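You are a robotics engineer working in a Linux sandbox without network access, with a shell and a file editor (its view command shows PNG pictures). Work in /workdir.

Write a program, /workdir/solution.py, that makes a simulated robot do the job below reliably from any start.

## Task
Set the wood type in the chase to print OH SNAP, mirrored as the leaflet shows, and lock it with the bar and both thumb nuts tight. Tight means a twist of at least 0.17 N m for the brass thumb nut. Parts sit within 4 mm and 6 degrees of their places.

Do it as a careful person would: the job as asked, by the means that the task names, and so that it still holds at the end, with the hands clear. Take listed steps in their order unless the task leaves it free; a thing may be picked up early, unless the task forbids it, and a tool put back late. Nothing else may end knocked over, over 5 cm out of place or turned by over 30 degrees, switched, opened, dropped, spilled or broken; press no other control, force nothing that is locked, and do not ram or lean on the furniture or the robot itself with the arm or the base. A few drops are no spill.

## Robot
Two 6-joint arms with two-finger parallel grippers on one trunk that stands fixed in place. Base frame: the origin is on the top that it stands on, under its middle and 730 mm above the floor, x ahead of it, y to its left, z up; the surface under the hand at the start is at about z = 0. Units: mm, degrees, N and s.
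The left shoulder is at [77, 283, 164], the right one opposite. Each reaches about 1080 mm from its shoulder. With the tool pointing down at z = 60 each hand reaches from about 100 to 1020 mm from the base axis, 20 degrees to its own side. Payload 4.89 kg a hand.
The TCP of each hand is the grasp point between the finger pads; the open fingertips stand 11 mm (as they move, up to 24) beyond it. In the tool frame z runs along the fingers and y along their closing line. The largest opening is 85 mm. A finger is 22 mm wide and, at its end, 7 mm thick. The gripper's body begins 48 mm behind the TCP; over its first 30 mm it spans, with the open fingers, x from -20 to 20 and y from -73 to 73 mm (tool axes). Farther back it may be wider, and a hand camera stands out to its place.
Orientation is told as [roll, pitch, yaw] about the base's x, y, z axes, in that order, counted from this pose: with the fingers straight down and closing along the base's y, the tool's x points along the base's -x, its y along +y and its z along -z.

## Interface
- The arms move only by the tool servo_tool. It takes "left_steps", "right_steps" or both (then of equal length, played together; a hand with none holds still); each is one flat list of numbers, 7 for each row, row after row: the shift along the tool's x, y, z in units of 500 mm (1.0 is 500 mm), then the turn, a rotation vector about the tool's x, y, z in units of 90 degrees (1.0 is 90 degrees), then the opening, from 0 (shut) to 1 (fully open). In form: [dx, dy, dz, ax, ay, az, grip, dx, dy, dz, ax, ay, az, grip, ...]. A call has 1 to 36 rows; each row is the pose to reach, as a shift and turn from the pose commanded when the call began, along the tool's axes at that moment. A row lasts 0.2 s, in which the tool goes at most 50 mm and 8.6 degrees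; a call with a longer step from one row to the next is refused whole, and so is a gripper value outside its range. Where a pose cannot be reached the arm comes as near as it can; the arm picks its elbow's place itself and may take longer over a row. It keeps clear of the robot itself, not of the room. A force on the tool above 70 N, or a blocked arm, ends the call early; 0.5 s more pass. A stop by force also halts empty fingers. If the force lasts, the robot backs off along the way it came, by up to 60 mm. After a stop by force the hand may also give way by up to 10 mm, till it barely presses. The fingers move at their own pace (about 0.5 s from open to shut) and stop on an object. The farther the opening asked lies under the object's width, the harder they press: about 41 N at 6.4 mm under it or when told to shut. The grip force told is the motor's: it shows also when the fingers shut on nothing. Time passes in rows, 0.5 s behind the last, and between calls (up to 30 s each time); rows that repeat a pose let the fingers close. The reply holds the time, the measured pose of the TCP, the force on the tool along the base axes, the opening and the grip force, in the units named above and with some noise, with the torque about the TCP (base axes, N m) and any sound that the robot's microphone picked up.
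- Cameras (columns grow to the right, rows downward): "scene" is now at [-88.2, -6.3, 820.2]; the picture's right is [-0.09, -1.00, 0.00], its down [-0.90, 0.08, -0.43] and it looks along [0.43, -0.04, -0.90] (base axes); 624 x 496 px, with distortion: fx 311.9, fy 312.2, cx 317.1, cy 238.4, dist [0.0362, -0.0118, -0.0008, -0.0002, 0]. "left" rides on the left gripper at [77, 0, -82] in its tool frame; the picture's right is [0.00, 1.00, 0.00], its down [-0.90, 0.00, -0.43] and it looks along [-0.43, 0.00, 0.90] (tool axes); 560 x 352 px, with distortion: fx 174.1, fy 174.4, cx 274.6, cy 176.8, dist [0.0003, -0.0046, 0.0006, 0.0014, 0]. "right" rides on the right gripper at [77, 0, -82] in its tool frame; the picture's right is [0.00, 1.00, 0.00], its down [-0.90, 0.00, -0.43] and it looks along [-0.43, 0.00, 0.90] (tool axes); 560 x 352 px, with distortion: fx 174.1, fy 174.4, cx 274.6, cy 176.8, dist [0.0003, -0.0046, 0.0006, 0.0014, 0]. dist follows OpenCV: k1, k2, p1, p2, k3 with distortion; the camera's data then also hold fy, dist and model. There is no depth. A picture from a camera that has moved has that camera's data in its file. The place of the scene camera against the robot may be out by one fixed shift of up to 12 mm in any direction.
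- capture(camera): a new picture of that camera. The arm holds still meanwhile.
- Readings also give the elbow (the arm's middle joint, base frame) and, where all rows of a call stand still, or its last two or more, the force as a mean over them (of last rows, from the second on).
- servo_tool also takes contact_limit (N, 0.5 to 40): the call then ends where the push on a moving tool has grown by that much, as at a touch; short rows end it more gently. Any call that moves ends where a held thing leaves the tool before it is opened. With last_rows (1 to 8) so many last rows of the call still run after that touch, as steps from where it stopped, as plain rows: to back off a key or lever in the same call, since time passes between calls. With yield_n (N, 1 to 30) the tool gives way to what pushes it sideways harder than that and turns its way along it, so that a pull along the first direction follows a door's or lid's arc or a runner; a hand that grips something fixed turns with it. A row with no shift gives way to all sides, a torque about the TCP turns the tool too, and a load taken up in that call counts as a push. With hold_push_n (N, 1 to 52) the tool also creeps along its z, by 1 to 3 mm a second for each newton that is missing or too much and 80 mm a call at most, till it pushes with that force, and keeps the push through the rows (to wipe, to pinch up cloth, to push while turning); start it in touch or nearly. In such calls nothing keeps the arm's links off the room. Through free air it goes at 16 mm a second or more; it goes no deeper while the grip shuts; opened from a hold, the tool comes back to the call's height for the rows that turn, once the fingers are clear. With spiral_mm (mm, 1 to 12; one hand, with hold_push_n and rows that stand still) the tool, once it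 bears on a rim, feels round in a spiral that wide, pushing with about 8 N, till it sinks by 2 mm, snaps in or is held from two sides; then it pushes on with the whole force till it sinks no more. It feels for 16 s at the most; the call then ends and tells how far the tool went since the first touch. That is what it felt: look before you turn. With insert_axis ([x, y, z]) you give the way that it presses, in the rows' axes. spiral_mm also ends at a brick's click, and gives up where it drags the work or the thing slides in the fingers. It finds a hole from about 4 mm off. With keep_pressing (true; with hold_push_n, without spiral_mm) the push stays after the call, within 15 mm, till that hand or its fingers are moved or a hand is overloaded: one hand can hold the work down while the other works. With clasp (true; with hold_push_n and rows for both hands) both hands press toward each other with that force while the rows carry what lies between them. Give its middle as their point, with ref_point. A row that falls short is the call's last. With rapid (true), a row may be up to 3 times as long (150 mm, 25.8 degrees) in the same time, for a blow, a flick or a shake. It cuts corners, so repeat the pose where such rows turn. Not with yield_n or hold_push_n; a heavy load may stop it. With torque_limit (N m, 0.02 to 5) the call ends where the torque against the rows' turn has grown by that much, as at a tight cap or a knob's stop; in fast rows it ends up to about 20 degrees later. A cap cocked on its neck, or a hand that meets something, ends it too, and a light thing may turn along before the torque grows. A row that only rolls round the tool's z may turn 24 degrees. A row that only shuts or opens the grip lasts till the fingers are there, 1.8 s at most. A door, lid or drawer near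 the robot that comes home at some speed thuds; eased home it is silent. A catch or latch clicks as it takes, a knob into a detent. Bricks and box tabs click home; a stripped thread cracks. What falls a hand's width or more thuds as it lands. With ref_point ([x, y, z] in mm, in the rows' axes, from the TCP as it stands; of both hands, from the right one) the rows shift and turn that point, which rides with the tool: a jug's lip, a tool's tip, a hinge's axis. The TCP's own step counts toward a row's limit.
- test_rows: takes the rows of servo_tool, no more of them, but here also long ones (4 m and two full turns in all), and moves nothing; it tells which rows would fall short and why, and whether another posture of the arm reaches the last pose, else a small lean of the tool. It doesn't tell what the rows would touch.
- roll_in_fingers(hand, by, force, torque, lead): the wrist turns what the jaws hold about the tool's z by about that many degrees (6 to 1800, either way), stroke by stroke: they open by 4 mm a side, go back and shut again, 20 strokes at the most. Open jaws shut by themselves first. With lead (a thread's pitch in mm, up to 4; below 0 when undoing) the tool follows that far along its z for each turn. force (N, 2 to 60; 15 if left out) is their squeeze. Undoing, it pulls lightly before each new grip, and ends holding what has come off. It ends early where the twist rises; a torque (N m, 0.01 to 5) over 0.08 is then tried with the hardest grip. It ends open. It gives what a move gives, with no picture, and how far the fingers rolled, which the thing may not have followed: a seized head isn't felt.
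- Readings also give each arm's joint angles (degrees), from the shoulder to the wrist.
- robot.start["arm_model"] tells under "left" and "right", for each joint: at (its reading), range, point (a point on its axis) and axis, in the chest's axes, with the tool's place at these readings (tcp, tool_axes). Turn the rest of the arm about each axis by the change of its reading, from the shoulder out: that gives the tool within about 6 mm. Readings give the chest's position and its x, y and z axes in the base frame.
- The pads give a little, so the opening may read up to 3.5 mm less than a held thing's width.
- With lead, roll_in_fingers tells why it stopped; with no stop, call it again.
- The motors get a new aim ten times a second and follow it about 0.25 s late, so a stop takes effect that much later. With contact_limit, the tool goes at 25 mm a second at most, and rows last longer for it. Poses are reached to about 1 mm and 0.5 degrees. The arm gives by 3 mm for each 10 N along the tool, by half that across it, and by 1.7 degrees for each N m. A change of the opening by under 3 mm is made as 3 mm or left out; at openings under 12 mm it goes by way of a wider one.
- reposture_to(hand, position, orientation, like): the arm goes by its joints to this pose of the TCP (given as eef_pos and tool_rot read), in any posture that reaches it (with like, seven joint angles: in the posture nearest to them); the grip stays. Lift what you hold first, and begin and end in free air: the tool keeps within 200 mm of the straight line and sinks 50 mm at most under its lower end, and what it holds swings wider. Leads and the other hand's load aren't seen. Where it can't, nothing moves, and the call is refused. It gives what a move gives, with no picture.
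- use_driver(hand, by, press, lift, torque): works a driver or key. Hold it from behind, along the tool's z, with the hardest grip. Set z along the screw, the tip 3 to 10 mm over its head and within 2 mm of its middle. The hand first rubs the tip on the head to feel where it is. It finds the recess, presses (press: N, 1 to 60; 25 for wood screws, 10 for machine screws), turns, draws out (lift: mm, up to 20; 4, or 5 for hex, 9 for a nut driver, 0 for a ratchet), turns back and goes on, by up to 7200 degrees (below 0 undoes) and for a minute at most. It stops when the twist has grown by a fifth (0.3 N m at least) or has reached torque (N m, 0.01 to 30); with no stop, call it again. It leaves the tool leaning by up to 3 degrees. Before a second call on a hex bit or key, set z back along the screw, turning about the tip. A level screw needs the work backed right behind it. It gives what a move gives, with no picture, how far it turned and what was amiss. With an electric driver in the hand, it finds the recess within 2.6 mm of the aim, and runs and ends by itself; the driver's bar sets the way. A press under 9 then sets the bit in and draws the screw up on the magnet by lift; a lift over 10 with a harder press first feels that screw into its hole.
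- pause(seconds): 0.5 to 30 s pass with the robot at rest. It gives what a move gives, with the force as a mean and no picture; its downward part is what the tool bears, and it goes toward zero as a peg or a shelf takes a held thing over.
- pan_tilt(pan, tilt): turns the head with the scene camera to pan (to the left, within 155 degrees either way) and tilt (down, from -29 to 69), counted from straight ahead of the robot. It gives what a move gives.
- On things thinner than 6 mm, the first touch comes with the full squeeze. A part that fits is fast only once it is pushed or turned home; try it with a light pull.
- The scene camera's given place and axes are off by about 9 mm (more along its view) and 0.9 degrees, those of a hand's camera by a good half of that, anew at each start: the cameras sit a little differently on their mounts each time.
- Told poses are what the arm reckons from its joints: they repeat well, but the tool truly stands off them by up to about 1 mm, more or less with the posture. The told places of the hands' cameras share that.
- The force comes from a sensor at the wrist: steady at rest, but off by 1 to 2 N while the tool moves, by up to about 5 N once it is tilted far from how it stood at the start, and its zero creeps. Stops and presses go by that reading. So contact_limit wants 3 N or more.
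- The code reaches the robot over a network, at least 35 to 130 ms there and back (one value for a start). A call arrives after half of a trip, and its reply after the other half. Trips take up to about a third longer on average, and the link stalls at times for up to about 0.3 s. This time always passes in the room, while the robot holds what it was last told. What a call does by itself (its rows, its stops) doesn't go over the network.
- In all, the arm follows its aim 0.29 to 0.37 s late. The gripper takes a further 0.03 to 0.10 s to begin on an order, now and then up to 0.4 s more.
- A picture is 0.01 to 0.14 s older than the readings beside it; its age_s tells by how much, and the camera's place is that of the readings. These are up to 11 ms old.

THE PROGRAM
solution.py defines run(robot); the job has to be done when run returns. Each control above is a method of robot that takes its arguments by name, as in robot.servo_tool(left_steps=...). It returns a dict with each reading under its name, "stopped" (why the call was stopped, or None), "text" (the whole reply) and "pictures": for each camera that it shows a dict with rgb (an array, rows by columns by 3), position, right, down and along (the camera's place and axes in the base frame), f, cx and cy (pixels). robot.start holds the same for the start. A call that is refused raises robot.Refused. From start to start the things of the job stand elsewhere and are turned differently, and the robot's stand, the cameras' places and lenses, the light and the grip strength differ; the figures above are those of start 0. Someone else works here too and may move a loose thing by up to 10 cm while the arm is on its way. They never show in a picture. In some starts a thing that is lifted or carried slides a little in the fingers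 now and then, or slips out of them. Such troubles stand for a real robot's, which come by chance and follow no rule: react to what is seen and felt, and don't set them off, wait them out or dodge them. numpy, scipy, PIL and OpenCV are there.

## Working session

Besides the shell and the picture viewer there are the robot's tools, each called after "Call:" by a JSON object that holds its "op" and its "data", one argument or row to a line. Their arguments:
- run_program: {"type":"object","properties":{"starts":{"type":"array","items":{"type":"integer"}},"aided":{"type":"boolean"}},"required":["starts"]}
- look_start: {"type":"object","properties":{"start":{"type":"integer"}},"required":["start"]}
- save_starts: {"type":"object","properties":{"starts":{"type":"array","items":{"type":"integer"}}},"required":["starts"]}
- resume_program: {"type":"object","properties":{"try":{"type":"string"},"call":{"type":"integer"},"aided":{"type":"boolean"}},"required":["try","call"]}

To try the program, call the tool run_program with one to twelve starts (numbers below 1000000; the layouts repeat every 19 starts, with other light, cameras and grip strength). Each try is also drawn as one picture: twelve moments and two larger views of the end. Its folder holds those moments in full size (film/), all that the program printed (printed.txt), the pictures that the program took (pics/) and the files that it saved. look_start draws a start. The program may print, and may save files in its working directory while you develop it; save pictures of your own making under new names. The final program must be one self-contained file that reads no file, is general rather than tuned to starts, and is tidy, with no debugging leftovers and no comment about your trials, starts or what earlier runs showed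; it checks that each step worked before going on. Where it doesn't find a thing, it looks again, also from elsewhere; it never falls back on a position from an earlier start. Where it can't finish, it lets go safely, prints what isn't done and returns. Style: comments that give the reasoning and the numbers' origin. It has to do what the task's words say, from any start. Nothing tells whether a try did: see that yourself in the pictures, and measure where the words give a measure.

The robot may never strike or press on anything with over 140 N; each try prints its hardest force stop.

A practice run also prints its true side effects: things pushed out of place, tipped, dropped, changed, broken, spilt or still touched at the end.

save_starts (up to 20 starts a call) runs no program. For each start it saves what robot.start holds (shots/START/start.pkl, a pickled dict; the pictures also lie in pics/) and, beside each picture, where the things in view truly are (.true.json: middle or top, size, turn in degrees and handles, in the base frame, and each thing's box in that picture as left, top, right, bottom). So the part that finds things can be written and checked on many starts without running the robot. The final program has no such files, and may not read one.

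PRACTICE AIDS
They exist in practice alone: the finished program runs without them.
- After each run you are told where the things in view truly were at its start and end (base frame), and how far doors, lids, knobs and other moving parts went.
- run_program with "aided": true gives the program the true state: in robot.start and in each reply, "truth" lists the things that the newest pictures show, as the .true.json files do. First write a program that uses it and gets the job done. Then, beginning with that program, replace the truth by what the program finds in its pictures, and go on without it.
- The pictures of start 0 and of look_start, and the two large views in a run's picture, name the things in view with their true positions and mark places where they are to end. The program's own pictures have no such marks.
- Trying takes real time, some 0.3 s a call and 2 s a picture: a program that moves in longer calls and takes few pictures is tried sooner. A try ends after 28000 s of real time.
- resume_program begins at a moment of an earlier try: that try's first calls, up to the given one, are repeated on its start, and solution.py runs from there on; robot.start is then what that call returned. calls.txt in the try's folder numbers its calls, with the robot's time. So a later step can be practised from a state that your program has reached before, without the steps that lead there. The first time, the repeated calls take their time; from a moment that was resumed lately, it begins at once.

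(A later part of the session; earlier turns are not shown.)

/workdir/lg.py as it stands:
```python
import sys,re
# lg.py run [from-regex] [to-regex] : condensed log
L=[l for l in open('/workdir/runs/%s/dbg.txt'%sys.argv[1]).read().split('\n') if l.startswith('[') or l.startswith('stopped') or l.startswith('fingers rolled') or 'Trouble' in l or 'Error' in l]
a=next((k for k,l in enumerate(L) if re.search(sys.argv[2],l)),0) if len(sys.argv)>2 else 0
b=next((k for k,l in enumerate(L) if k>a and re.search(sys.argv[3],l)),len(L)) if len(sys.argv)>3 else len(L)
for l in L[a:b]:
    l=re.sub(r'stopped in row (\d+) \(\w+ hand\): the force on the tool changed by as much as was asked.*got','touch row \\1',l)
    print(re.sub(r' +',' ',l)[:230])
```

```bash
cd /workdir && python lg.py 022_start3818 | awk '/== step !/{f=1} f' | grep -v "no way" | cut -c1-170 | head -50
```

```text
[434] == step ! cpu 81
[441] hover left ! [317. 118. 23.] tilt 0 sure 1 score 116 lead 0 share 0.75 match 0.82 
[444] gripped 24.40 34.00 [-0.5 -0.6 0.6]
[445] SETBACK the ! was not gripped
[445] == step ! cpu 81
[451] inspect 2 None
[518] board [345. -80. 11.] [ 0. 0. -90.]
[518] survey bar [240. -79. 17.] tilt 0 sure 0 score 189 lead 183 share 0.67 match 1.00 
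[518] survey E [ 345. -329. 23.] tilt 0 sure 1 score 130 lead 24 share 0.70 match 0.83 
[518] survey T [261. 166. 23.] tilt 0 sure 1 score 119 lead 32 share 0.67 match 0.90 
[518] survey ! [371. 109. 23.] tilt 0 sure 1 score 98 lead 11 share 0.68 match 0.87 
[518] survey nut [ 335. -468. 17.] tilt 1 sure 1 score 55 lead 24 share 0.72 match 1.00 
[518] survey nut [ 435. -232. 16.] tilt 0 sure 1 score 64 lead 44 share 0.62 match 1.00 
[525] hover left ! [370. 109. 23.] tilt 0 sure 1 score 109 lead 0 share 0.77 match 0.83 
[528] gripped 34.00 34.00 [-0.8 -0.6 1.3]
[532] in hand ! share [0.55 0.57] shift [ 0.04 -0.03 -0.37] turn [ 0.01 1.24 -0.01] grip [-4.57 -0.02 24.39]
[534] in hand ! share [0.6 0.61] shift [-0.01 -0.01 -0.01] turn [ 0.01 -0.73 -0.01] grip [-4.87 -0.03 24.32]
[534] chase 0.84 [0.2 0.23 0.02] -0.55
[536] down ! (0, 0) met False height 1.31 low 1.20 [-0.6 -0.6 0.7] spare [-0.11 -1.2 0. ] home [0. 0.3 0. ]
[542] chase 0.72 [0.16 0.42 0.12] -0.04
[542] CHECK ! 0.95 76.68 [ 0.17 -0.1 0.28] [ 0.02 0.01 -0.13] 0.91
[542] == step bar cpu 95
[549] inspect 2 bar [240. -80. 17.] tilt 0 sure 1 score 150 lead 142 share 0.79 match 1.00 
[555] chase 0.69 [-0.46 -0.11 -0.04] 0.21
[555] CHECK gingerbread man 0.71 71.67 [ 0.1 -0.37 -0.04] [ 0.27 -0.08 -0.07] 0.86
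[555] CHECK O 0.67 61.61 [ 0.2 -0.31 -0.06] [ 0.49 -0.33 -0.23] 0.88
[555] CHECK H 0.71 78.35 [-0.18 -0.46 -0.11] [0.23 0.04 0.1 ] 0.83
[555] CHECK snowflake 0.55 69.79 [ 0.66 -0.51 -0.05] [-0.32 0.08 -0.32] 0.90
[555] CHECK S 0.80 61.96 [-0.1 0.02 -0. ] [0.07 0.04 0.44] 0.81
[555] CHECK N 0.83 79.94 [ 0.33 -0.19 -0.23] [-0.17 -0.35 -0.17] 0.90
[555] CHECK A 0.84 94.50 [ 0.3 -0.06 -0.24] [-0.09 0.21 0.08] 0.93
[555] CHECK P 0.81 40.17 [-0.13 0.13 -0.11] [ 0.21 -0.1 0.21] 0.93
[555] CHECK ! 0.79 53.42 [-0.01 0.23 0.04] [ 0.1 0.14 -0.42] 0.92
[555] == step bar cpu 96
[562] hover right bar [240. -80. 17.] tilt 0 sure 1 score 305 lead 0 share 0.91 match 1.00 
[565] gripped 22.00 22.00 [-0.4 0.4 -0.1]
[569] in hand bar share [0.88 0.88] shift [-0.32 -0.15 0.26] turn [-0.01 -0.09 0.04] grip [ 0.63 -0.15 23.68]
[571] in hand bar share [0.89 0.89] shift [-0.07 -0.02 -0.14] turn [-0. 0.13 0.05] grip [ 0.75 -0.17 23.54]
[571] chase 0.87 [-0.54 -0.71 0.05] 0.15
[573] down bar (0, 0) met False height 18.44 low 18.42 [ 0.1 0.1 -1.8] spare [0. 0. 0.] home [0. 0. 0.]
[577] chase 0.79 [ 0.36 -0.12 -0.06] 0.08
[577] CHECK bar 0.86 96.41 [ 0.08 -0.22 0.27] [-0.03 -0.13 -0.04] 1.00
[577] == step nut cpu 97
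[582] hover right nut [ 334. -468. 17.] tilt 1 sure 1 score 69 lead 0 share 0.77 match 1.00 
[585] gripped 22.40 24.00 [-0.2 -0.1 -0.3]
[589] in hand nut share [0.76 0.76] shift [ 0.22 0.03 -0.09] turn [ 0. -0.39 0. ] grip [ 0.57 -0.03 21.5 ]
[591] in hand nut share [0.75 0.76] shift [ 0.14 0.05 -0.18] turn [ 0. -0.21 0. ] grip [ 0.78 -0.08 21.32]
[591] chase 0.84 [-0.69 0.1 0.11] -0.09
[593] down nut (0, 0) met True height 6.58 low 4.30 [-0.4 0.5 -3.1] spare [0. 0. 0.] home [0. 0. 0.]
[594] roll 1440.00 940.00 None [ 319.9 -166.2 64.5] 34.00
```

Call:
{"op": "run_program", "data": {
  "starts": [5700,5701,5702,5703,5704,5705,5708,5711,5712,5714]
}}

```text
start 5700: the program ran to its end; ended at 1107 s after 508 calls; force stops 0; side effects: none; picture: runs/023_start5700/film.png
truly, at the start (base frame, mm): gingerbread man block middle [256.0, -369.0, 23.0], turned -141.0 degrees; letter o block middle [377.0, 221.0, 23.0], turned 159.0 degrees; letter h block middle [381.0, -437.0, 17.0], turned 167.0 degrees; snowflake block middle [242.0, 378.0, 17.0], turned -90.0 degrees; letter s block middle [475.0, -33.0, 23.0], turned -118.0 degrees; letter n block middle [204.0, 240.0, 23.0], turned -110.0 degrees; letter a block middle [366.0, 334.0, 23.0], turned -123.0 degrees; letter p block middle [193.0, -121.0, 23.0], turned -158.0 degrees; exclamation mark block middle [441.0, 161.0, 23.0], turned -122.0 degrees; line spacer middle [457.0, 288.0, 17.0], turned 111.0 degrees; locking bar middle [186.0, 14.0, 16.0], turned 68.0 degrees; brass thumb nut middle [337.0, -225.0, 16.0], turned 18.0 degrees; brass thumb nut middle [308.0, -434.0, 5.0], turned 111.0 degrees; wood type greeting leaflet middle [610.0, -30.0, 133.0], turned -90.0 degrees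; letter e block middle [345.0, -280.0, 23.0], turned -83.0 degrees; printing chase middle [370.0, -30.0, 27.0], turned -90.0 degrees
truly, at the end (base frame, mm): gingerbread man block middle [398.0, -73.0, 33.0], turned -91.0 degrees; letter o block middle [399.0, -45.0, 33.0], turned 89.0 degrees; letter h block middle [400.0, -19.0, 33.0], turned -91.0 degrees; snowflake block middle [400.0, 9.0, 33.0], turned -91.0 degrees; letter s block middle [346.0, -76.0, 33.0], turned 89.0 degrees; letter n block middle [347.0, -52.0, 33.0], turned 89.0 degrees; letter a block middle [347.0, -25.0, 33.0], turned -91.0 degrees; letter p block middle [348.0, 2.0, 33.0], turned -91.0 degrees; exclamation mark block middle [348.0, 21.0, 33.0], turned -91.0 degrees; line spacer middle [373.0, -30.0, 27.0], turned 89.0 degrees; locking bar middle [318.0, -29.0, 27.0], turned 89.0 degrees; brass thumb nut middle [317.0, -115.0, 38.0], turned 93.0 degrees; brass thumb nut middle [320.0, 57.0, 38.0], turned 28.0 degrees; white tray middle [230.0, -630.0, 14.0], turned -90.0 degrees; box leaflet middle [519.0, 880.0, 133.0], turned -90.0 degrees
The type is set and locked.

start 5701: the program ran to its end; ended at 1550 s after 774 calls; force stops 0; side effects: none; picture: runs/023_start5701/film.png
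truly, at the start (base frame, mm): gingerbread man block middle [179.0, -69.0, 19.0], turned 79.0 degrees; letter o block middle [294.0, 253.0, 23.0], turned 38.0 degrees; letter h block middle [526.0, -179.0, 13.0], turned 101.0 degrees; snowflake block middle [219.0, 365.0, 23.0], turned 179.0 degrees; letter s block middle [482.0, 53.0, 23.0], turned -88.0 degrees; letter n block middle [151.0, 257.0, 12.0], turned 107.0 degrees; letter a block middle [300.0, 449.0, 23.0], turned -80.0 degrees; letter p block middle [214.0, -272.0, 23.0], turned -21.0 degrees; exclamation mark block middle [474.0, 138.0, 23.0], turned 157.0 degrees; line spacer middle [402.0, 437.0, 17.0], turned -119.0 degrees; locking bar middle [265.0, 47.0, 17.0], turned -87.0 degrees; brass thumb nut middle [476.0, -1.0, 16.0], turned 12.0 degrees; brass thumb nut middle [386.0, -285.0, 16.0], turned -160.0 degrees; wood type greeting leaflet middle [610.0, 70.0, 133.0], turned -90.0 degrees; printing chase middle [370.0, 70.0, 27.0], turned -90.0 degrees; blue project board middle [345.0, 70.0, 6.0], turned -90.0 degrees
truly, at the end (base frame, mm): gingerbread man block middle [400.0, 27.0, 33.0], turned -90.0 degrees; letter o block middle [401.0, 55.0, 33.0], turned 90.0 degrees; letter h block middle [401.0, 81.0, 33.0], turned 90.0 degrees; snowflake block middle [401.0, 111.0, 33.0], turned -90.0 degrees; letter s block middle [348.0, 24.0, 33.0], turned -90.0 degrees; letter n block middle [348.0, 48.0, 33.0], turned -90.0 degrees; letter a block middle [348.0, 75.0, 33.0], turned -90.0 degrees; letter p block middle [349.0, 101.0, 33.0], turned -90.0 degrees; exclamation mark block middle [349.0, 121.0, 33.0], turned -90.0 degrees; line spacer middle [375.0, 71.0, 27.0], turned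 -90.0 degrees; locking bar middle [320.0, 70.0, 27.0], turned -90.0 degrees; brass thumb nut middle [319.0, -15.0, 38.0], turned -58.0 degrees; brass thumb nut middle [320.0, 157.0, 38.0], turned 103.0 degrees; white tray middle [230.0, -530.0, 14.0], turned -90.0 degrees
The type is set and locked.

start 5702: the program ran to its end; ended at 1641 s after 828 calls; force stops 0; side effects: none; picture: runs/023_start5702/film.png
truly, at the start (base frame, mm): gingerbread man block middle [191.0, -101.0, 23.0], turned 113.0 degrees; letter o block middle [485.0, 347.0, 23.0], turned 69.0 degrees; letter h block middle [404.0, -398.0, 13.0], turned 115.0 degrees; snowflake block middle [167.0, 284.0, 17.0], turned 92.0 degrees; letter s block middle [476.0, -84.0, 23.0], turned 156.0 degrees; letter a block middle [327.0, 257.0, 23.0], turned 105.0 degrees; letter p block middle [157.0, -292.0, 12.0], turned 12.0 degrees; exclamation mark block middle [476.0, -14.0, 23.0], turned -148.0 degrees; line spacer middle [412.0, 406.0, 17.0], turned -78.0 degrees; locking bar middle [163.0, 58.0, 6.0], turned -87.0 degrees; brass thumb nut middle [467.0, -204.0, 16.0], turned -36.0 degrees; brass thumb nut middle [320.0, -361.0, 16.0], turned -6.0 degrees; wood type greeting leaflet middle [610.0, 20.0, 133.0], turned -90.0 degrees; printing chase middle [370.0, 20.0, 27.0], turned -90.0 degrees; blue project board middle [345.0, 20.0, 6.0], turned -90.0 degrees; letter e block middle [345.0, -230.0, 23.0], turned -83.0 degrees
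truly, at the end (base frame, mm): gingerbread man block middle [402.0, -24.0, 33.0], turned -90.0 degrees; letter o block middle [402.0, 5.0, 33.0], turned 91.0 degrees; letter h block middle [402.0, 31.0, 33.0], turned 91.0 degrees; snowflake block middle [402.0, 61.0, 33.0], turned -90.0 degrees; letter s block middle [350.0, -27.0, 33.0], turned -89.0 degrees; letter n block middle [350.0, -2.0, 33.0], turned 90.0 degrees; letter a block middle [349.0, 24.0, 33.0], turned -90.0 degrees; letter p block middle [349.0, 50.0, 33.0], turned -89.0 degrees; exclamation mark block middle [349.0, 71.0, 33.0], turned -90.0 degrees; line spacer middle [376.0, 19.0, 27.0], turned -90.0 degrees; locking bar middle [320.0, 19.0, 27.0], turned -90.0 degrees; brass thumb nut middle [321.0, -67.0, 38.0], turned -150.0 degrees; brass thumb nut middle [320.0, 105.0, 38.0], turned 62.0 degrees; white tray middle [230.0, -580.0, 14.0], turned -90.0 degrees
The type is set and locked.

start 5703: the program ran to its end; ended at 1418 s after 743 calls; force stops 0; side effects: none; picture: runs/023_start5703/film.png
truly, at the start (base frame, mm): gingerbread man block middle [231.0, -122.0, 23.0], turned -7.0 degrees; letter o block middle [354.0, 188.0, 23.0], turned -92.0 degrees; letter h block middle [328.0, -426.0, 23.0], turned -81.0 degrees; snowflake block middle [194.0, 192.0, 23.0], turned 95.0 degrees; letter s block middle [428.0, -261.0, 23.0], turned -80.0 degrees; letter n block middle [230.0, 273.0, 23.0], turned 33.0 degrees; letter a block middle [426.0, 300.0, 23.0], turned 179.0 degrees; letter p block middle [158.0, -289.0, 12.0], turned 29.0 degrees; exclamation mark block middle [353.0, 82.0, 23.0], turned -99.0 degrees; line spacer middle [486.0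, 230.0, 17.0], turned 147.0 degrees; locking bar middle [121.0, 9.0, 6.0], turned 91.0 degrees; brass thumb nut middle [296.0, -281.0, 16.0], turned -154.0 degrees; brass thumb nut middle [468.0, -327.0, 16.0], turned 146.0 degrees; wood type greeting leaflet middle [612.0, -84.0, 133.0], turned -89.0 degrees; letter t block middle [260.0, 165.0, 23.0], turned -96.0 degrees; printing chase middle [370.0, -80.0, 27.0], turned -90.0 degrees
truly, at the end (base frame, mm): gingerbread man block middle [400.0, -123.0, 33.0], turned -91.0 degrees; letter o block middle [400.0, -95.0, 33.0], turned -91.0 degrees; letter h block middle [401.0, -69.0, 33.0], turned 89.0 degrees; snowflake block middle [401.0, -40.0, 33.0], turned 89.0 degrees; letter s block middle [348.0, -126.0, 33.0], turned 89.0 degrees; letter n block middle [348.0, -101.0, 33.0], turned -91.0 degrees; letter a block middle [348.0, -75.0, 33.0], turned -91.0 degrees; letter p block middle [349.0, -49.0, 33.0], turned -91.0 degrees; exclamation mark block middle [349.0, -28.0, 33.0], turned -90.0 degrees; line spacer middle [374.0, -79.0, 27.0], turned 89.0 degrees; locking bar middle [319.0, -79.0, 27.0], turned 89.0 degrees; brass thumb nut middle [320.0, 7.0, 38.0], turned 13.0 degrees; brass thumb nut middle [318.0, -165.0, 38.0], turned 95.0 degrees; box leaflet middle [519.0, 830.0, 133.0], turned -90.0 degrees; wooden stamp middle [290.0, 670.0, 11.0], turned -82.0 degrees; letter e block middle [345.0, -330.0, 23.0], turned -83.0 degrees
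Trying again: the O is not where it was
Trying again: the nut did not go in
The type is set and locked.

start 5704: the program ran to its end; ended at 1346 s after 720 calls; force stops 0; side effects: none; picture: runs/023_start5704/film.png
truly, at the start (base frame, mm): gingerbread man block middle [183.0, 25.0, 23.0], turned 127.0 degrees; letter o block middle [319.0, 314.0, 23.0], turned 177.0 degrees; letter h block middle [403.0, -252.0, 23.0], turned -168.0 degrees; snowflake block middle [122.0, 288.0, 17.0], turned -174.0 degrees; letter s block middle [429.0, -90.0, 23.0], turned -23.0 degrees; letter n block middle [155.0, 136.0, 23.0], turned 75.0 degrees; letter a block middle [247.0, 388.0, 23.0], turned -32.0 degrees; letter p block middle [180.0, -291.0, 23.0], turned -3.0 degrees; exclamation mark block middle [348.0, 198.0, 23.0], turned 20.0 degrees; line spacer middle [386.0, 371.0, 17.0], turned -165.0 degrees; locking bar middle [134.0, -89.0, 16.0], turned -173.0 degrees; brass thumb nut middle [258.0, -158.0, 16.0], turned 50.0 degrees; brass thumb nut middle [382.0, -351.0, 16.0], turned 179.0 degrees; wood type greeting leaflet middle [566.0, 15.0, 133.0], turned -90.0 degrees; printing chase middle [320.0, 20.0, 27.0], turned -90.0 degrees; blue project board middle [295.0, 20.0, 6.0], turned -90.0 degrees
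truly, at the end (base frame, mm): gingerbread man block middle [351.0, -24.0, 33.0], turned -90.0 degrees; letter o block middle [351.0, 4.0, 33.0], turned 90.0 degrees; letter h block middle [351.0, 31.0, 33.0], turned 90.0 degrees; snowflake block middle [351.0, 60.0, 33.0], turned -90.0 degrees; letter s block middle [299.0, -28.0, 33.0], turned 90.0 degrees; letter n block middle [299.0, -3.0, 33.0], turned 90.0 degrees; letter a block middle [299.0, 23.0, 33.0], turned -90.0 degrees; letter p block middle [299.0, 49.0, 33.0], turned -90.0 degrees; exclamation mark block middle [299.0, 69.0, 33.0], turned -90.0 degrees; line spacer middle [325.0, 19.0, 27.0], turned -90.0 degrees; locking bar middle [269.0, 19.0, 27.0], turned -90.0 degrees; brass thumb nut middle [270.0, 105.0, 38.0], turned -78.0 degrees; brass thumb nut middle [270.0, -67.0, 38.0], turned -86.0 degrees
The type is set and locked.

start 5705: the program ran to its end; ended at 1321 s after 611 calls; force stops 0; side effects: none; picture: runs/023_start5705/film.png
truly, at the start (base frame, mm): gingerbread man block middle [120.0, -20.0, 17.0], turned -82.0 degrees; letter o block middle [274.0, 408.0, 23.0], turned 175.0 degrees; letter h block middle [483.0, -300.0, 13.0], turned 6.0 degrees; snowflake block middle [186.0, 189.0, 23.0], turned 106.0 degrees; letter s block middle [433.0, -176.0, 23.0], turned 176.0 degrees; letter n block middle [122.0, 269.0, 12.0], turned -89.0 degrees; letter a block middle [335.0, 279.0, 23.0], turned -112.0 degrees; letter p block middle [155.0, -208.0, 23.0], turned -11.0 degrees; exclamation mark block middle [285.0, 219.0, 23.0], turned -29.0 degrees; line spacer middle [456.0, 330.0, 16.0], turned 40.0 degrees; locking bar middle [94.0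, -138.0, 14.0], turned 170.0 degrees; brass thumb nut middle [433.0, -91.0, 16.0], turned 82.0 degrees; brass thumb nut middle [387.0, -315.0, 16.0], turned 165.0 degrees; wood type greeting leaflet middle [562.0, 13.0, 133.0], turned -90.0 degrees; printing chase middle [320.0, 20.0, 27.0], turned -90.0 degrees; blue project board middle [295.0, 20.0, 6.0], turned -90.0 degrees
truly, at the end (base frame, mm): gingerbread man block middle [351.0, -24.0, 33.0], turned -90.0 degrees; letter o block middle [351.0, 5.0, 33.0], turned -90.0 degrees; letter h block middle [351.0, 31.0, 33.0], turned -90.0 degrees; snowflake block middle [351.0, 61.0, 33.0], turned -90.0 degrees; letter s block middle [299.0, -28.0, 33.0], turned 91.0 degrees; letter n block middle [299.0, -3.0, 33.0], turned 91.0 degrees; letter a block middle [299.0, 23.0, 33.0], turned -89.0 degrees; letter p block middle [299.0, 49.0, 33.0], turned -89.0 degrees; exclamation mark block middle [299.0, 70.0, 33.0], turned -89.0 degrees; line spacer middle [325.0, 19.0, 27.0], turned 90.0 degrees; locking bar middle [270.0, 19.0, 27.0], turned 90.0 degrees; brass thumb nut middle [270.0, -67.0, 38.0], turned -25.0 degrees; brass thumb nut middle [269.0, 105.0, 38.0], turned -105.0 degrees
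Trying again: the S slipped out
The type is set and locked.

start 5708: the program ran to its end; ended at 1302 s after 631 calls; force stops 0; side effects: none; picture: runs/023_start5708/film.png
truly, at the start (base frame, mm): gingerbread man block middle [225.0, -299.0, 23.0], turned 48.0 degrees; letter o block middle [356.0, 248.0, 23.0], turned 118.0 degrees; letter h block middle [334.0, -464.0, 23.0], turned 92.0 degrees; snowflake block middle [172.0, 240.0, 18.0], turned -64.0 degrees; letter s block middle [448.0, -262.0, 23.0], turned -156.0 degrees; letter n block middle [180.0, 126.0, 19.0], turned -30.0 degrees; letter a block middle [411.0, 299.0, 23.0], turned -135.0 degrees; letter p block middle [161.0, -141.0, 12.0], turned -147.0 degrees; exclamation mark block middle [372.0, 82.0, 23.0], turned 55.0 degrees; line spacer middle [302.0, 323.0, 15.0], turned 92.0 degrees; locking bar middle [240.0, -80.0, 17.0], turned -92.0 degrees; brass thumb nut middle [402.0, -263.0, 16.0], turned 115.0 degrees; brass thumb nut middle [413.0, -417.0, 16.0], turned -177.0 degrees; wood type greeting leaflet middle [610.0, -80.0, 133.0], turned -90.0 degrees; letter e block middle [345.0, -330.0, 23.0], turned -83.0 degrees; printing chase middle [370.0, -80.0, 27.0], turned -90.0 degrees
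truly, at the end (base frame, mm): gingerbread man block middle [402.0, -124.0, 33.0], turned -90.0 degrees; letter o block middle [402.0, -95.0, 33.0], turned 90.0 degrees; letter h block middle [402.0, -69.0, 33.0], turned -90.0 degrees; snowflake block middle [402.0, -40.0, 33.0], turned 90.0 degrees; letter s block middle [350.0, -127.0, 33.0], turned 90.0 degrees; letter n block middle [349.0, -102.0, 33.0], turned -89.0 degrees; letter a block middle [349.0, -75.0, 33.0], turned -90.0 degrees; letter p block middle [349.0, -50.0, 33.0], turned -90.0 degrees; exclamation mark block middle [349.0, -30.0, 33.0], turned -90.0 degrees; line spacer middle [376.0, -80.0, 27.0], turned 90.0 degrees; locking bar middle [320.0, -81.0, 27.0], turned -90.0 degrees; brass thumb nut middle [321.0, -167.0, 38.0], turned -21.0 degrees; brass thumb nut middle [320.0, 5.0, 38.0], turned 106.0 degrees; box leaflet middle [519.0, 830.0, 133.0], turned -90.0 degrees; wooden stamp middle [290.0, 670.0, 11.0], turned -82.0 degrees; letter e block middle [345.0, -330.0, 23.0], turned -83.0 degrees
Trying again: the P slipped out
Trying again: the nut slipped out
The type is set and locked.

start 5711: the program ran to its end; ended at 1188 s after 568 calls; force stops 0; side effects: none; picture: runs/023_start5711/film.png
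truly, at the start (base frame, mm): gingerbread man block middle [208.0, -198.0, 23.0], turned 94.0 degrees; letter o block middle [313.0, 353.0, 23.0], turned -67.0 degrees; letter h block middle [397.0, -389.0, 23.0], turned -117.0 degrees; snowflake block middle [100.0, 206.0, 12.0], turned 36.0 degrees; letter s block middle [299.0, -235.0, 23.0], turned 177.0 degrees; letter n block middle [93.0, 130.0, 12.0], turned -95.0 degrees; letter a block middle [394.0, 342.0, 23.0], turned -5.0 degrees; letter p block middle [183.0, -97.0, 23.0], turned -129.0 degrees; exclamation mark block middle [255.0, 162.0, 23.0], turned -36.0 degrees; line spacer middle [356.0, 275.0, 17.0], turned -164.0 degrees; locking bar middle [165.0, 67.0, 17.0], turned -93.0 degrees; brass thumb nut middle [429.0, 25.0, 16.0], turned 52.0 degrees; brass thumb nut middle [442.0, -331.0, 16.0], turned -90.0 degrees; wood type greeting leaflet middle [564.0, 70.0, 133.0], turned -89.0 degrees; printing chase middle [320.0, -30.0, 27.0], turned -90.0 degrees; blue project board middle [295.0, -30.0, 6.0], turned -90.0 degrees
truly, at the end (base frame, mm): gingerbread man block middle [351.0, -73.0, 33.0], turned -90.0 degrees; letter o block middle [351.0, -45.0, 33.0], turned -90.0 degrees; letter h block middle [351.0, -19.0, 33.0], turned 90.0 degrees; snowflake block middle [351.0, 12.0, 33.0], turned 90.0 degrees; letter s block middle [299.0, -77.0, 33.0], turned -90.0 degrees; letter n block middle [299.0, -52.0, 33.0], turned -90.0 degrees; letter a block middle [299.0, -24.0, 33.0], turned -90.0 degrees; letter p block middle [299.0, 1.0, 33.0], turned -90.0 degrees; exclamation mark block middle [299.0, 21.0, 33.0], turned -90.0 degrees; line spacer middle [325.0, -30.0, 27.0],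 turned -90.0 degrees; locking bar middle [270.0, -30.0, 27.0], turned -90.0 degrees; brass thumb nut middle [270.0, -116.0, 38.0], turned -20.0 degrees; brass thumb nut middle [270.0, 56.0, 38.0], turned 179.0 degrees; box leaflet middle [469.0, 880.0, 133.0], turned -90.0 degrees
Trying again: the A is not where it was
The type is set and locked.

start 5712: the program ran to its end; ended at 1083 s after 480 calls; force stops 0; side effects: none; picture: runs/023_start5712/film.png
truly, at the start (base frame, mm): gingerbread man block middle [202.0, -180.0, 23.0], turned -97.0 degrees; letter o block middle [484.0, 228.0, 23.0], turned 155.0 degrees; letter h block middle [410.0, -417.0, 23.0], turned 69.0 degrees; letter s block middle [481.0, -59.0, 23.0], turned -81.0 degrees; letter n block middle [192.0, 67.0, 23.0], turned -13.0 degrees; letter a block middle [309.0, 302.0, 23.0], turned 136.0 degrees; letter p block middle [253.0, -393.0, 23.0], turned -13.0 degrees; exclamation mark block middle [384.0, 147.0, 23.0], turned -22.0 degrees; line spacer middle [433.0, 313.0, 17.0], turned -130.0 degrees; locking bar middle [265.0, -175.0, 17.0], turned 93.0 degrees; brass thumb nut middle [483.0, -193.0, 16.0], turned 174.0 degrees; brass thumb nut middle [414.0, -278.0, 16.0], turned -15.0 degrees; wood type greeting leaflet middle [610.0, -30.0, 133.0], turned -90.0 degrees; printing chase middle [370.0, -30.0, 27.0], turned -90.0 degrees; blue project board middle [345.0, -30.0, 6.0], turned -90.0 degrees; letter e block middle [345.0, -280.0, 23.0], turned -83.0 degrees
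truly, at the end (base frame, mm): gingerbread man block middle [401.0, -74.0, 33.0], turned -90.0 degrees; letter o block middle [401.0, -46.0, 33.0], turned 90.0 degrees; letter h block middle [401.0, -18.0, 33.0], turned -90.0 degrees; snowflake block middle [401.0, 11.0, 33.0], turned -90.0 degrees; letter s block middle [349.0, -77.0, 33.0], turned -90.0 degrees; letter n block middle [349.0, -53.0, 33.0], turned -90.0 degrees; letter a block middle [349.0, -25.0, 33.0], turned -90.0 degrees; letter p block middle [349.0, 0.0, 33.0], turned -90.0 degrees; exclamation mark block middle [349.0, 20.0, 33.0], turned -90.0 degrees; line spacer middle [375.0, -31.0, 27.0], turned -90.0 degrees; locking bar middle [320.0, -31.0, 27.0], turned -90.0 degrees; brass thumb nut middle [320.0, -117.0, 38.0], turned 31.0 degrees; brass thumb nut middle [320.0, 55.0, 38.0], turned -121.0 degrees; white tray middle [230.0, -630.0, 14.0], turned -90.0 degrees; box leaflet middle [519.0, 880.0, 133.0], turned -90.0 degrees
The type is set and locked.

start 5714: the program ran to its end; ended at 1942 s after 1066 calls; force stops 0; side effects: none; picture: runs/023_start5714/film.png
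truly, at the start (base frame, mm): gingerbread man block middle [279.0, -395.0, 23.0], turned -112.0 degrees; letter o block middle [282.0, 391.0, 13.0], turned 112.0 degrees; letter h block middle [447.0, -378.0, 23.0], turned 121.0 degrees; snowflake block middle [179.0, 101.0, 18.0], turned 95.0 degrees; letter s block middle [384.0, -185.0, 23.0], turned -164.0 degrees; letter n block middle [170.0, 314.0, 12.0], turned 20.0 degrees; letter a block middle [389.0, 262.0, 23.0], turned -1.0 degrees; letter p block middle [159.0, 23.0, 12.0], turned -159.0 degrees; exclamation mark block middle [385.0, 145.0, 23.0], turned -34.0 degrees; line spacer middle [351.0, 358.0, 17.0], turned -91.0 degrees; locking bar middle [202.0, -132.0, 17.0], turned -113.0 degrees; brass thumb nut middle [474.0, -166.0, 16.0], turned 162.0 degrees; brass thumb nut middle [514.0, -297.0, 5.0], turned -67.0 degrees; wood type greeting leaflet middle [612.0, -9.0, 133.0], turned -89.0 degrees; letter e block middle [345.0, -280.0, 23.0], turned -83.0 degrees; printing chase middle [370.0, -30.0, 27.0], turned -90.0 degrees
truly, at the end (base frame, mm): gingerbread man block middle [401.0, -73.0, 33.0], turned -90.0 degrees; letter o block middle [401.0, -44.0, 33.0], turned 90.0 degrees; letter h block middle [401.0, -18.0, 33.0], turned -90.0 degrees; snowflake block middle [401.0, 12.0, 33.0], turned -90.0 degrees; letter s block middle [349.0, -76.0, 33.0], turned 90.0 degrees; letter n block middle [349.0, -51.0, 33.0], turned 90.0 degrees; letter a block middle [349.0, -24.0, 33.0], turned -90.0 degrees; letter p block middle [349.0, 1.0, 33.0], turned -90.0 degrees; exclamation mark block middle [349.0, 20.0, 33.0], turned -90.0 degrees; line spacer middle [375.0, -30.0, 27.0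], turned -90.0 degrees; locking bar middle [319.0, -30.0, 27.0], turned -90.0 degrees; brass thumb nut middle [320.0, 56.0, 38.0], turned 84.0 degrees; brass thumb nut middle [320.0, -116.0, 38.0], turned 16.0 degrees; wooden stamp middle [290.0, 720.0, 11.0], turned -82.0 degrees; white tray middle [230.0, -630.0, 14.0], turned -90.0 degrees; box leaflet middle [519.0, 880.0, 133.0], turned -90.0 degrees
Trying again: the S was not gripped
Trying again: the nut did not go in
Trying again: the nut did not go in
Trying again: the nut did not go in
Trying again: the nut did not go in
Trying again: the nut did not go in
The type is set and locked.
```

```bash
cd /workdir; python lg.py 023_start5714 | awk '/== step nut/{f=1} f' | grep -v "no way\|survey" | cut -c1-165 | head -70; echo; python lg.py 023_start5703 | awk '/== step nut/{f=1} f' | grep -v "no way\|survey" | cut -c1-165 | head -50
```

```text
[685] == step nut cpu 275
[690] hover right nut [ 514. -297. 5.] tilt 0 sure 1 score 55 lead 0 share 0.69 match 1.00 
[693] gripped 22.40 24.00 [-1. 0.4 0.9]
[697] in hand nut share [0.83 0.83] shift [-0.01 0.09 -0.31] turn [ 0. -0.35 0. ] grip [-0.75 0.09 22.24]
[699] in hand nut share [0.9 0.9] shift [ 0.18 0.04 -0.24] turn [ 0. -0.44 0. ] grip [-1.09 0.13 21.99]
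[699] chase 0.85 [-0.11 1.23 0.05] 0.82
[701] down nut (0, 0) met True height 6.02 low 4.30 [-1. 0.5 0.7] spare [0. 0. 0.] home [0. 0. 0.]
[702] roll 1440.00 1110.00 None [ 320.1 -115.6 62.5] 34.60
[704] roll 1256.94 900.00 None [ 320.8 -116. 59.7] 34.60
[706] roll 467.31 139.00 the twist at the wrist rose to the torque asked for [ 320.5 -116. 58.9] 34.60
[712] twist 3 0.25
[715] == step nut cpu 276
[720] hover right nut [ 474. -166. 16.] tilt 0 sure 1 score 74 lead 0 share 0.86 match 1.00 
[723] gripped 23.70 24.00 [-0.7 0.4 1.7]
[727] in hand nut share [0.86 0.87] shift [-0.14 0.09 -0.26] turn [ 0. -0.23 0. ] grip [ 0.19 0.09 21.28]
[729] in hand nut share [0.9 0.93] shift [-0.1 0.04 -0.05] turn [ 0. -0.16 0. ] grip [ 0.23 0.13 21.23]
[729] chase 0.85 [ 1.28 -1.27 -0.02] -0.85
[731] down nut (0, 0) met True height 8.89 low 4.30 [-0.4 0.5 1.2] spare [0. 0. 0.] home [0. 0. 0.]
[734] in hand nut share [0.9 0.93] shift [ 0.09 0.01 -0.1 ] turn [-0. -0.1 -0. ] grip [ 0.1 0.14 21.13]
[734] chase 0.84 [-0.19 -0.28 -0. ] -0.06
[736] down nut (0, 0) met True height 9.00 low 4.30 [-0.8 0.5 1.1] spare [0. 0. 0.] home [0. 0. 0.]
[739] in hand nut share [0.93 0.93] shift [ 0.03 -0. -0.05] turn [ 0. -0.18 0. ] grip [ 0. 0.14 21.08]
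[739] chase 0.89 [ 0. -0.2 -0.02] -0.04
[741] down nut (-0.8, 0) met True height 9.37 low 4.30 [-1.5 0.6 1.1] spare [0. 0. 0.] home [0. 0. 0.]
[744] in hand nut share [0.9 0.9] shift [ 0.09 0.02 -0.1 ] turn [0. 0. 0.] grip [-0.09 0.16 20.98]
[744] chase 0.87 [-0.17 0.02 -0.01] -0.01
[746] down nut (0.8, 0) met True height 9.38 low 4.30 [-0.6 0.6 2. ] spare [0. 0. 0.] home [0. 0. 0.]
[749] in hand nut share [0.93 0.93] shift [ 0.08 -0. -0.1 ] turn [ 0. -0.08 0. ] grip [-0.19 0.16 20.88]
[749] chase 0.81 [-0.12 -0.02 -0.01] -0.02
[751] down nut (0, -0.8) met True height 9.49 low 4.30 [-0.8 1.1 1.4] spare [0. 0. 0.] home [0. 0. 0.]
[754] in hand nut share [0.97 0.97] shift [ 0.03 0.03 -0.08] turn [ 0. -0.08 0. ] grip [-0.24 0.19 20.8 ]
[754] chase 0.87 [ 0.09 0.15 -0.01] -0.02
[756] down nut (0, 0.8) met True height 9.29 low 4.30 [-1. 0.9 1.3] spare [0. 0. 0.] home [0. 0. 0.]
[757] SETBACK the nut did not go in
[760] in hand nut share [0.93 0.93] shift [ 0.11 -0. -0.11] turn [0. 0.27 0. ] grip [-0.25 0.18 20.69]
[764] put aside [0. 0. 0.] [353.7 169.9 37.6] [-0.9 1. 1.6]
[767] == step nut cpu 277
[773] inspect 2 nut [354. 170. 16.] tilt 0 sure 1 score 59 lead 49 share 0.85 match 1.00 
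[781] hover left nut [354. 170. 16.] tilt 0 sure 1 score 75 lead 0 share 0.94 match 1.00 
[784] gripped 24.00 24.00 [-0.9 0.5 1.5]
[788] in hand nut share [0.87 0.87] shift [ 0.02 0.09 -0.54] turn [ 0. -0.44 0. ] grip [-0.21 0.1 21.62]
[790] in hand nut share [0.81 0.87] shift [ 0.16 0.08 -0.31] turn [ 0. -0.34 0. ] grip [-0.49 0.17 21.31]
[790] chase 0.61 [ 0.23 0.31 -0. ] -0.00
[792] down nut (0, 0) met True height 9.78 low 4.30 [-0.9 0.3 1.6] spare [0. 0. 0.] home [0. 0. 0.]
[795] in hand nut share [0.9 0.9] shift [ 0.1 0.03 -0.21] turn [ 0. -0.09 0. ] grip [-0.63 0.2 21.1 ]
[795] chase 0.61 [-0.16 0.13 -0. ] 0.12
[797] down nut (0, 0) met True height 9.80 low 4.30 [-1.2 0.2 0.8] spare [0. 0. 0.] home [0. 0. 0.]
[800] in hand nut share [0.9 0.9] shift [ 0.15 0.02 -0.23] turn [ 0. -0.07 0. ] grip [-0.8 0.23 20.87]
[800] chase 0.67 [ 0.15 -0.18 0. ] -0.12
[802] down nut (-0.8, 0) met True height 10.02 low 4.30 [-0.6 0.2 1. ] spare [0. 0. 0.] home [0. 0. 0.]
[805] in hand nut share [0.97 0.97] shift [ 0.1 -0. -0.18] turn [ 0. -0.07 0. ] grip [-0.92 0.23 20.68]
[805] chase 0.61 [-0.06 0.1 -0. ] 0.09
[807] down nut (0.8, 0) met True height 10.01 low 4.30 [-1.3 0.8 0.7] spare [0. 0. 0.] home [0. 0. 0.]
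[810] in hand nut share [0.93 0.93] shift [ 0.12 -0. -0.17] turn [ 0. -0.09 0. ] grip [-1.07 0.22 20.51]
[810] chase 0.65 [ 0.14 -0.2 -0. ] 0.01
[812] down nut (0, -0.8) met True height 10.39 low 4.30 [-1.8 -0.2 0.8] spare [0. 0. 0.] home [0. 0. 0.]
[815] in hand nut share [0.9 0.9] shift [ 0.03 -0.01 -0.08] turn [ 0. -0.09 0. ] grip [-1.13 0.21 20.43]
[815] chase 0.66 [-0.21 0.21 0. ] -0.00
[817] down nut (0, 0.8) met True height 10.35 low 4.30 [-1.8 0.4 0.6] spare [0. 0. 0.] home [0. 0. 0.]
[818] SETBACK the nut did not go in
[821] in hand nut share [0.9 0.9] shift [ 0.13 0.02 -0.18] turn [0. 0.05 0. ] grip [-1.24 0.24 20.24]
[825] put aside [0. 0. 0.] [354.3 169.3 38.2] [-1.9 0. 1.5]
[828] == step nut cpu 278
[834] inspect 2 nut [354. 169. 16.] tilt 0 sure 1 score 73 lead 62 share 0.87 match 1.00 
[839] hover left nut [354. 170. 16.] tilt 0 sure 1 score 75 lead 0 share 0.81 match 1.00 
[842] gripped 22.10 24.00 [-1.6 0.5 1. ]
[846] in hand nut share [0.93 0.93] shift [ 0.17 0.14 -0.52] turn [ 0. -0.8 0. ] grip [-0.49 0.14 21.04]
[848] in hand nut share [0.9 0.9] shift [ 0.26 0.07 -0.36] turn [ 0. -0.33 0. ] grip [-0.86 0.21 20.67]
[848] chase 0.67 [ 0.11 -0.28 0. ] -0.10
[850] down nut (0, 0) met True height 9.51 low 4.30 [-1.1 -0.2 0.8] spare [0. 0. 0.] home [0. 0. 0.]

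[600] == step nut cpu 120
[611] hover right nut [ 470. -327. 16.] tilt 0 sure 1 score 65 lead 0 share 0.31 match 1.00 
[614] gripped 22.40 24.00 [-0.9 0.4 0.9]
[618] in hand nut share [0.71 0.61] shift [0.9 0.05 0.14] turn [ 0. -0.73 0. ] grip [-0.7 0.05 21.72]
[620] in hand nut share [0.54 0.66] shift [0.23 0.02 0.01] turn [ 0. -0.24 0. ] grip [-1.01 0.07 21.73]
[620] chase 0.47 [0.05 0.63 0.02] 0.10
[622] down nut (0, 0) met True height 9.02 low 4.30 [0.1 0.5 1.4] spare [0. 0. 0.] home [0. 0. 0.]
[625] in hand nut share [0.5 0.6] shift [-0.03 -0.03 0.03] turn [ 0. -0.08 0. ] grip [-1.02 0.04 21.75]
[625] chase 0.41 [-0.28 -0.25 0.01] -0.07
[627] down nut (0, 0) met True height 5.77 low 4.30 [-0.4 0.9 -1.9] spare [0. 0. 0.] home [0. 0. 0.]
[628] roll 1440.00 1120.00 None [ 320.7 -166. 61.9] 34.30
[630] roll 1324.08 900.00 None [ 320. -165. 58.8] 34.30
[632] roll 553.26 292.00 the twist at the wrist rose to the torque asked for [ 319.9 -165.7 58.7] 34.30
[636] twist 1 0.24
[639] == step nut cpu 120
[644] hover right nut [ 297. -281. 16.] tilt 0 sure 1 score 67 lead 0 share 0.33 match 1.00 
[647] gripped 22.40 24.00 [-0.5 0.5 1. ]
[651] in hand nut share [0.82 0.82] shift [ 0.3 -0.01 -0.02] turn [-0. 0.17 0. ] grip [ 0.67 0.01 22.25]
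[653] in hand nut share [0.79 0.79] shift [ 0.09 -0.08 -0.12] turn [-0. -0.11 -0. ] grip [ 0.8 0.09 22.13]
[653] chase 0.49 [ 0.75 -1.95 0.06] -0.79
[655] down nut (0, 0) met True height 8.10 low 4.30 [-0.6 -0.6 0.2] spare [0. 0. 0.] home [0. 0. 0.]
[658] in hand nut share [0.75 0.75] shift [ 0.07 -0.01 -0.11] turn [-0. -0.37 -0. ] grip [ 1.01 0.11 22.01]
[658] chase 0.55 [ 0.43 -0.13 0.04] -0.60
[660] down nut (0, 0) met True height 8.98 low 4.30 [-0.4 0.8 0.9] spare [0. 0. 0.] home [0. 0. 0.]
[663] in hand nut share [0.57 0.57] shift [-0.02 0.01 -0.03] turn [-0. -0.28 -0. ] grip [ 1.11 0.09 21.98]
[663] chase 0.58 [ 0.14 -0.08 0.04] 0.06
[665] down nut (-0.8, 0) met True height 9.07 low 4.30 [-0.9 0.3 0.6] spare [0. 0. 0.] home [0. 0. 0.]
[668] in hand nut share [0.61 0.61] shift [-0.08 -0.02 -0.08] turn [-0. 0.15 -0. ] grip [ 0.96 0.11 21.91]
[668] chase 0.47 [-0.29 -0.05 0.03] -0.14
[670] down nut (0.8, 0) met True height 9.02 low 4.30 [-1.4 0.8 0.6] spare [0. 0. 0.] home [0. 0. 0.]
[673] in hand nut share [0.57 0.57] shift [ 0.18 -0.02 -0.03] turn [-0. 0.27 -0. ] grip [ 1.04 0.13 21.87]
[673] chase 0.58 [-0. -0.26 0.02] 0.15
[675] down nut (0, -0.8) met True height 7.93 low 4.30 [-1.1 0. 0. ] spare [0. 0. 0.] home [0. 0. 0.]
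[678] in hand nut share [0.64 0.64] shift [-0.06 -0. -0.02] turn [-0. -0.38 -0. ] grip [ 1.13 0.13 21.85]
[678] chase 0.55 [-0.31 -0.37 0.04] 0.25
[680] down nut (0, 0.8) met True height 8.91 low 4.30 [-1.1 0.6 1. ] spare [0. 0. 0.] home [0. 0. 0.]
[681] SETBACK the nut did not go in
[684] in hand nut share [0.68 0.68] shift [ 0.03 -0. -0.05] turn [ 0. -0.3 0. ] grip [ 1.27 0.13 21.79]
[688] put aside [0. 0. 0.] [356.7 121.5 38.5] [-1.3 0.4 3.4]
[691] == step nut cpu 121
[697] inspect 2 nut [356. 120. 16.] tilt 0 sure 0 score 56 lead 39 share 0.39 match 1.00 
[701] inspect 3 nut [355. 120. 16.] tilt 0 sure 1 score 57 lead 50 share 0.50 match 1.00 
[708] hover left nut [356. 120. 16.] tilt 0 sure 1 score 69 lead 0 share 0.56 match 1.00 
[711] gripped 22.10 24.00 [1.2 0.3 0.1]
[715] in hand nut share [0.93 0.93] shift [0.33 0.13 0.05] turn [ 0. -0.08 -0. ] grip [-0.66 0.13 21.78]
[717] in hand nut share [0.82 0.82] shift [ 0.08 0.09 -0.07] turn [ 0. -0.42 0. ] grip [-0.91 0.22 21.7 ]
[717] chase 0.90 [-0.02 0.31 -0.06] 0.57
[719] down nut (0, 0) met True height 6.01 low 4.30 [ 0.3 -0.2 -0.5] spare [0. 0. 0.] home [0. 0. 0.]
[720] roll 1440.00 1180.00 None [320.1 6.1 63. ] 34.30
[722] roll 1440.00 979.00 the twist at the wrist rose to the torque asked for [320.8 7.2 59.5] 34.00
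```

```bash
cd /workdir && python lg.py 023_start5714 | awk '/^\[850\]/{f=1} f' | grep "down\|SETBACK\|roll\|twist\|hover\|dragged" | cut -c1-110; grep "calibrated" runs/023_start5714/dbg.txt runs/023_start5703/dbg.txt | cut -c1-160; echo; grep -h "down nut" runs/01[4-9]*/dbg.txt runs/02[0-3]*/dbg.txt | awk '{for(i=1;i<=NF;i++) if($i=="height") print int($(i+1)*2)/2}' | sort -n | uniq -c | tr '\n' ';'; for r in runs/01[78]* runs/02[023]*; do echo -n "$(grep -c 'down nut' $r/dbg.txt) "; done
```

```text
[850] down nut (0, 0) met True height 9.51 low 4.30 [-1.1 -0.2 0.8] spare [0. 0. 0.] home [0. 0. 0.]
[855] down nut (0, 0) met True height 10.14 low 4.30 [-0.9 0.4 1.4] spare [0. 0. 0.] home [0. 0. 0.]
[860] down nut (-0.8, 0) met True height 10.16 low 4.30 [-0.8 0.2 1.5] spare [0. 0. 0.] home [0. 0. 0.]
[865] down nut (0.8, 0) met True height 10.26 low 4.30 [-1.3 0.6 0.8] spare [0. 0. 0.] home [0. 0. 0.]
[870] down nut (0, -0.8) met True height 10.58 low 4.30 [-1.7 -0.1 1.4] spare [0. 0. 0.] home [0. 0. 0.]
[875] down nut (0, 0.8) met True height 10.34 low 4.30 [-1. 0.4 0.8] spare [0. 0. 0.] home [0. 0. 0.]
[876] SETBACK the nut did not go in
[897] hover left nut [354. 170. 16.] tilt 0 sure 0 score 73 lead 0 share 0.89 match 1.00 
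[902] dragged nut [20. 0. 0.] [20. 0. 0.] [-5. -0.2 6.2]
[916] hover left nut [373. 170. 16.] tilt 0 sure 1 score 75 lead 0 share 0.92 match 1.00 
[927] down nut (0, 0) met True height 9.44 low 4.30 [-1.3 0.1 0.7] spare [0. 0. 0.] home [0. 0. 0.]
[932] down nut (0, 0) met True height 9.56 low 4.30 [-1.4 0.2 0.4] spare [0. 0. 0.] home [0. 0. 0.]
[937] down nut (-0.8, 0) met True height 9.72 low 4.30 [-0.9 0.4 0.1] spare [0. 0. 0.] home [0. 0. 0.]
[942] down nut (0.8, 0) met True height 10.22 low 4.30 [-0.9 0.4 0.6] spare [0. 0. 0.] home [0. 0. 0.]
[947] down nut (0, -0.8) met True height 10.29 low 4.30 [-1. 0.2 1. ] spare [0. 0. 0.] home [0. 0. 0.]
[952] down nut (0, 0.8) met True height 10.55 low 4.30 [-1.1 -0.4 1.6] spare [0. 0. 0.] home [0. 0. 0.]
[953] SETBACK the nut did not go in
[975] hover left nut [353. 169. 16.] tilt 0 sure 1 score 76 lead 0 share 0.92 match 1.00 
[986] down nut (0, 0) met True height 9.56 low 4.30 [-1.6 0.4 1.1] spare [0. 0. 0.] home [0. 0. 0.]
[991] down nut (0, 0) met True height 9.64 low 4.30 [-1.5 0.7 1.3] spare [0. 0. 0.] home [0. 0. 0.]
[996] down nut (-0.8, 0) met True height 9.89 low 4.30 [-0.2 0.2 1.1] spare [0. 0. 0.] home [0. 0. 0.]
[1001] down nut (0.8, 0) met True height 10.23 low 4.30 [-0.6 0.2 1.1] spare [0. 0. 0.] home [0. 0. 0.]
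[1006] down nut (0, -0.8) met True height 10.40 low 4.30 [-1.4 0.3 1.4] spare [0. 0. 0.] home [0. 0. 0.]
[1011] down nut (0, 0.8) met True height 10.60 low 4.30 [-0.9 0.2 2. ] spare [0. 0. 0.] home [0. 0. 0.]
[1012] SETBACK the nut did not go in
[1033] hover left nut [354. 170. 16.] tilt 0 sure 1 score 75 lead 0 share 0.86 match 1.00 
[1044] down nut (0, 0) met True height 6.48 low 4.30 [-1.6 0.4 1.2] spare [0. 0. 0.] home [0. 0. 0.]
[1045] roll 1440.00 1000.00 None [320.9 56.1 61.5] 36.80
[1047] roll 1361.26 900.00 None [320.6 56. 57.9] 35.50
[1049] roll 556.14 289.00 the twist at the wrist rose to the torque asked for [319.7 55.4 58.1] 35.50
[1054] twist 2 0.26
runs/023_start5714/dbg.txt:[29] calibrated left 7 0.77 [370.04 -30.26  21.38] [  0.05  -0.05 -90.04] [-6.39  0.91 -2.54] [ 0.02 -0.06 -0.42]
runs/023_start5714/dbg.txt:[86] calibrated right 7 0.75 [369.96 -30.13  20.62] [  0.02  -0.02 -89.88] [ 0.03 -1.06 -0.8 ] [ 0.8  -0.23  0.17]
runs/023_start5703/dbg.txt:[29] calibrated left 7 0.70 [370.29 -79.66  20.94] [  0.02   0.04 -89.87] [ 1.26  0.25 -1.67] [ 0.05  0.31 -0.27]
runs/023_start5703/dbg.txt:[86] calibrated right 7 0.55 [370.4  -79.95  21.47] [  0.09   0.03 -90.26] [-1.49  1.82  0.12] [-0.24  0.6   0.15]

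      6 5;     25 5.5;     39 6;     24 6.5;      5 7;      4 7.5;      5 8;      7 8.5;      9 9;     11 9.5;     12 10;      3 10.5;2 2 3 2 2 2 2 2 2 2 2 3 3 0 2 3 2 2 2 2 2 3 2 2 2 2 2 2 2 2 2 2 3 4 2 9 3 2 2 2 2 32 
```

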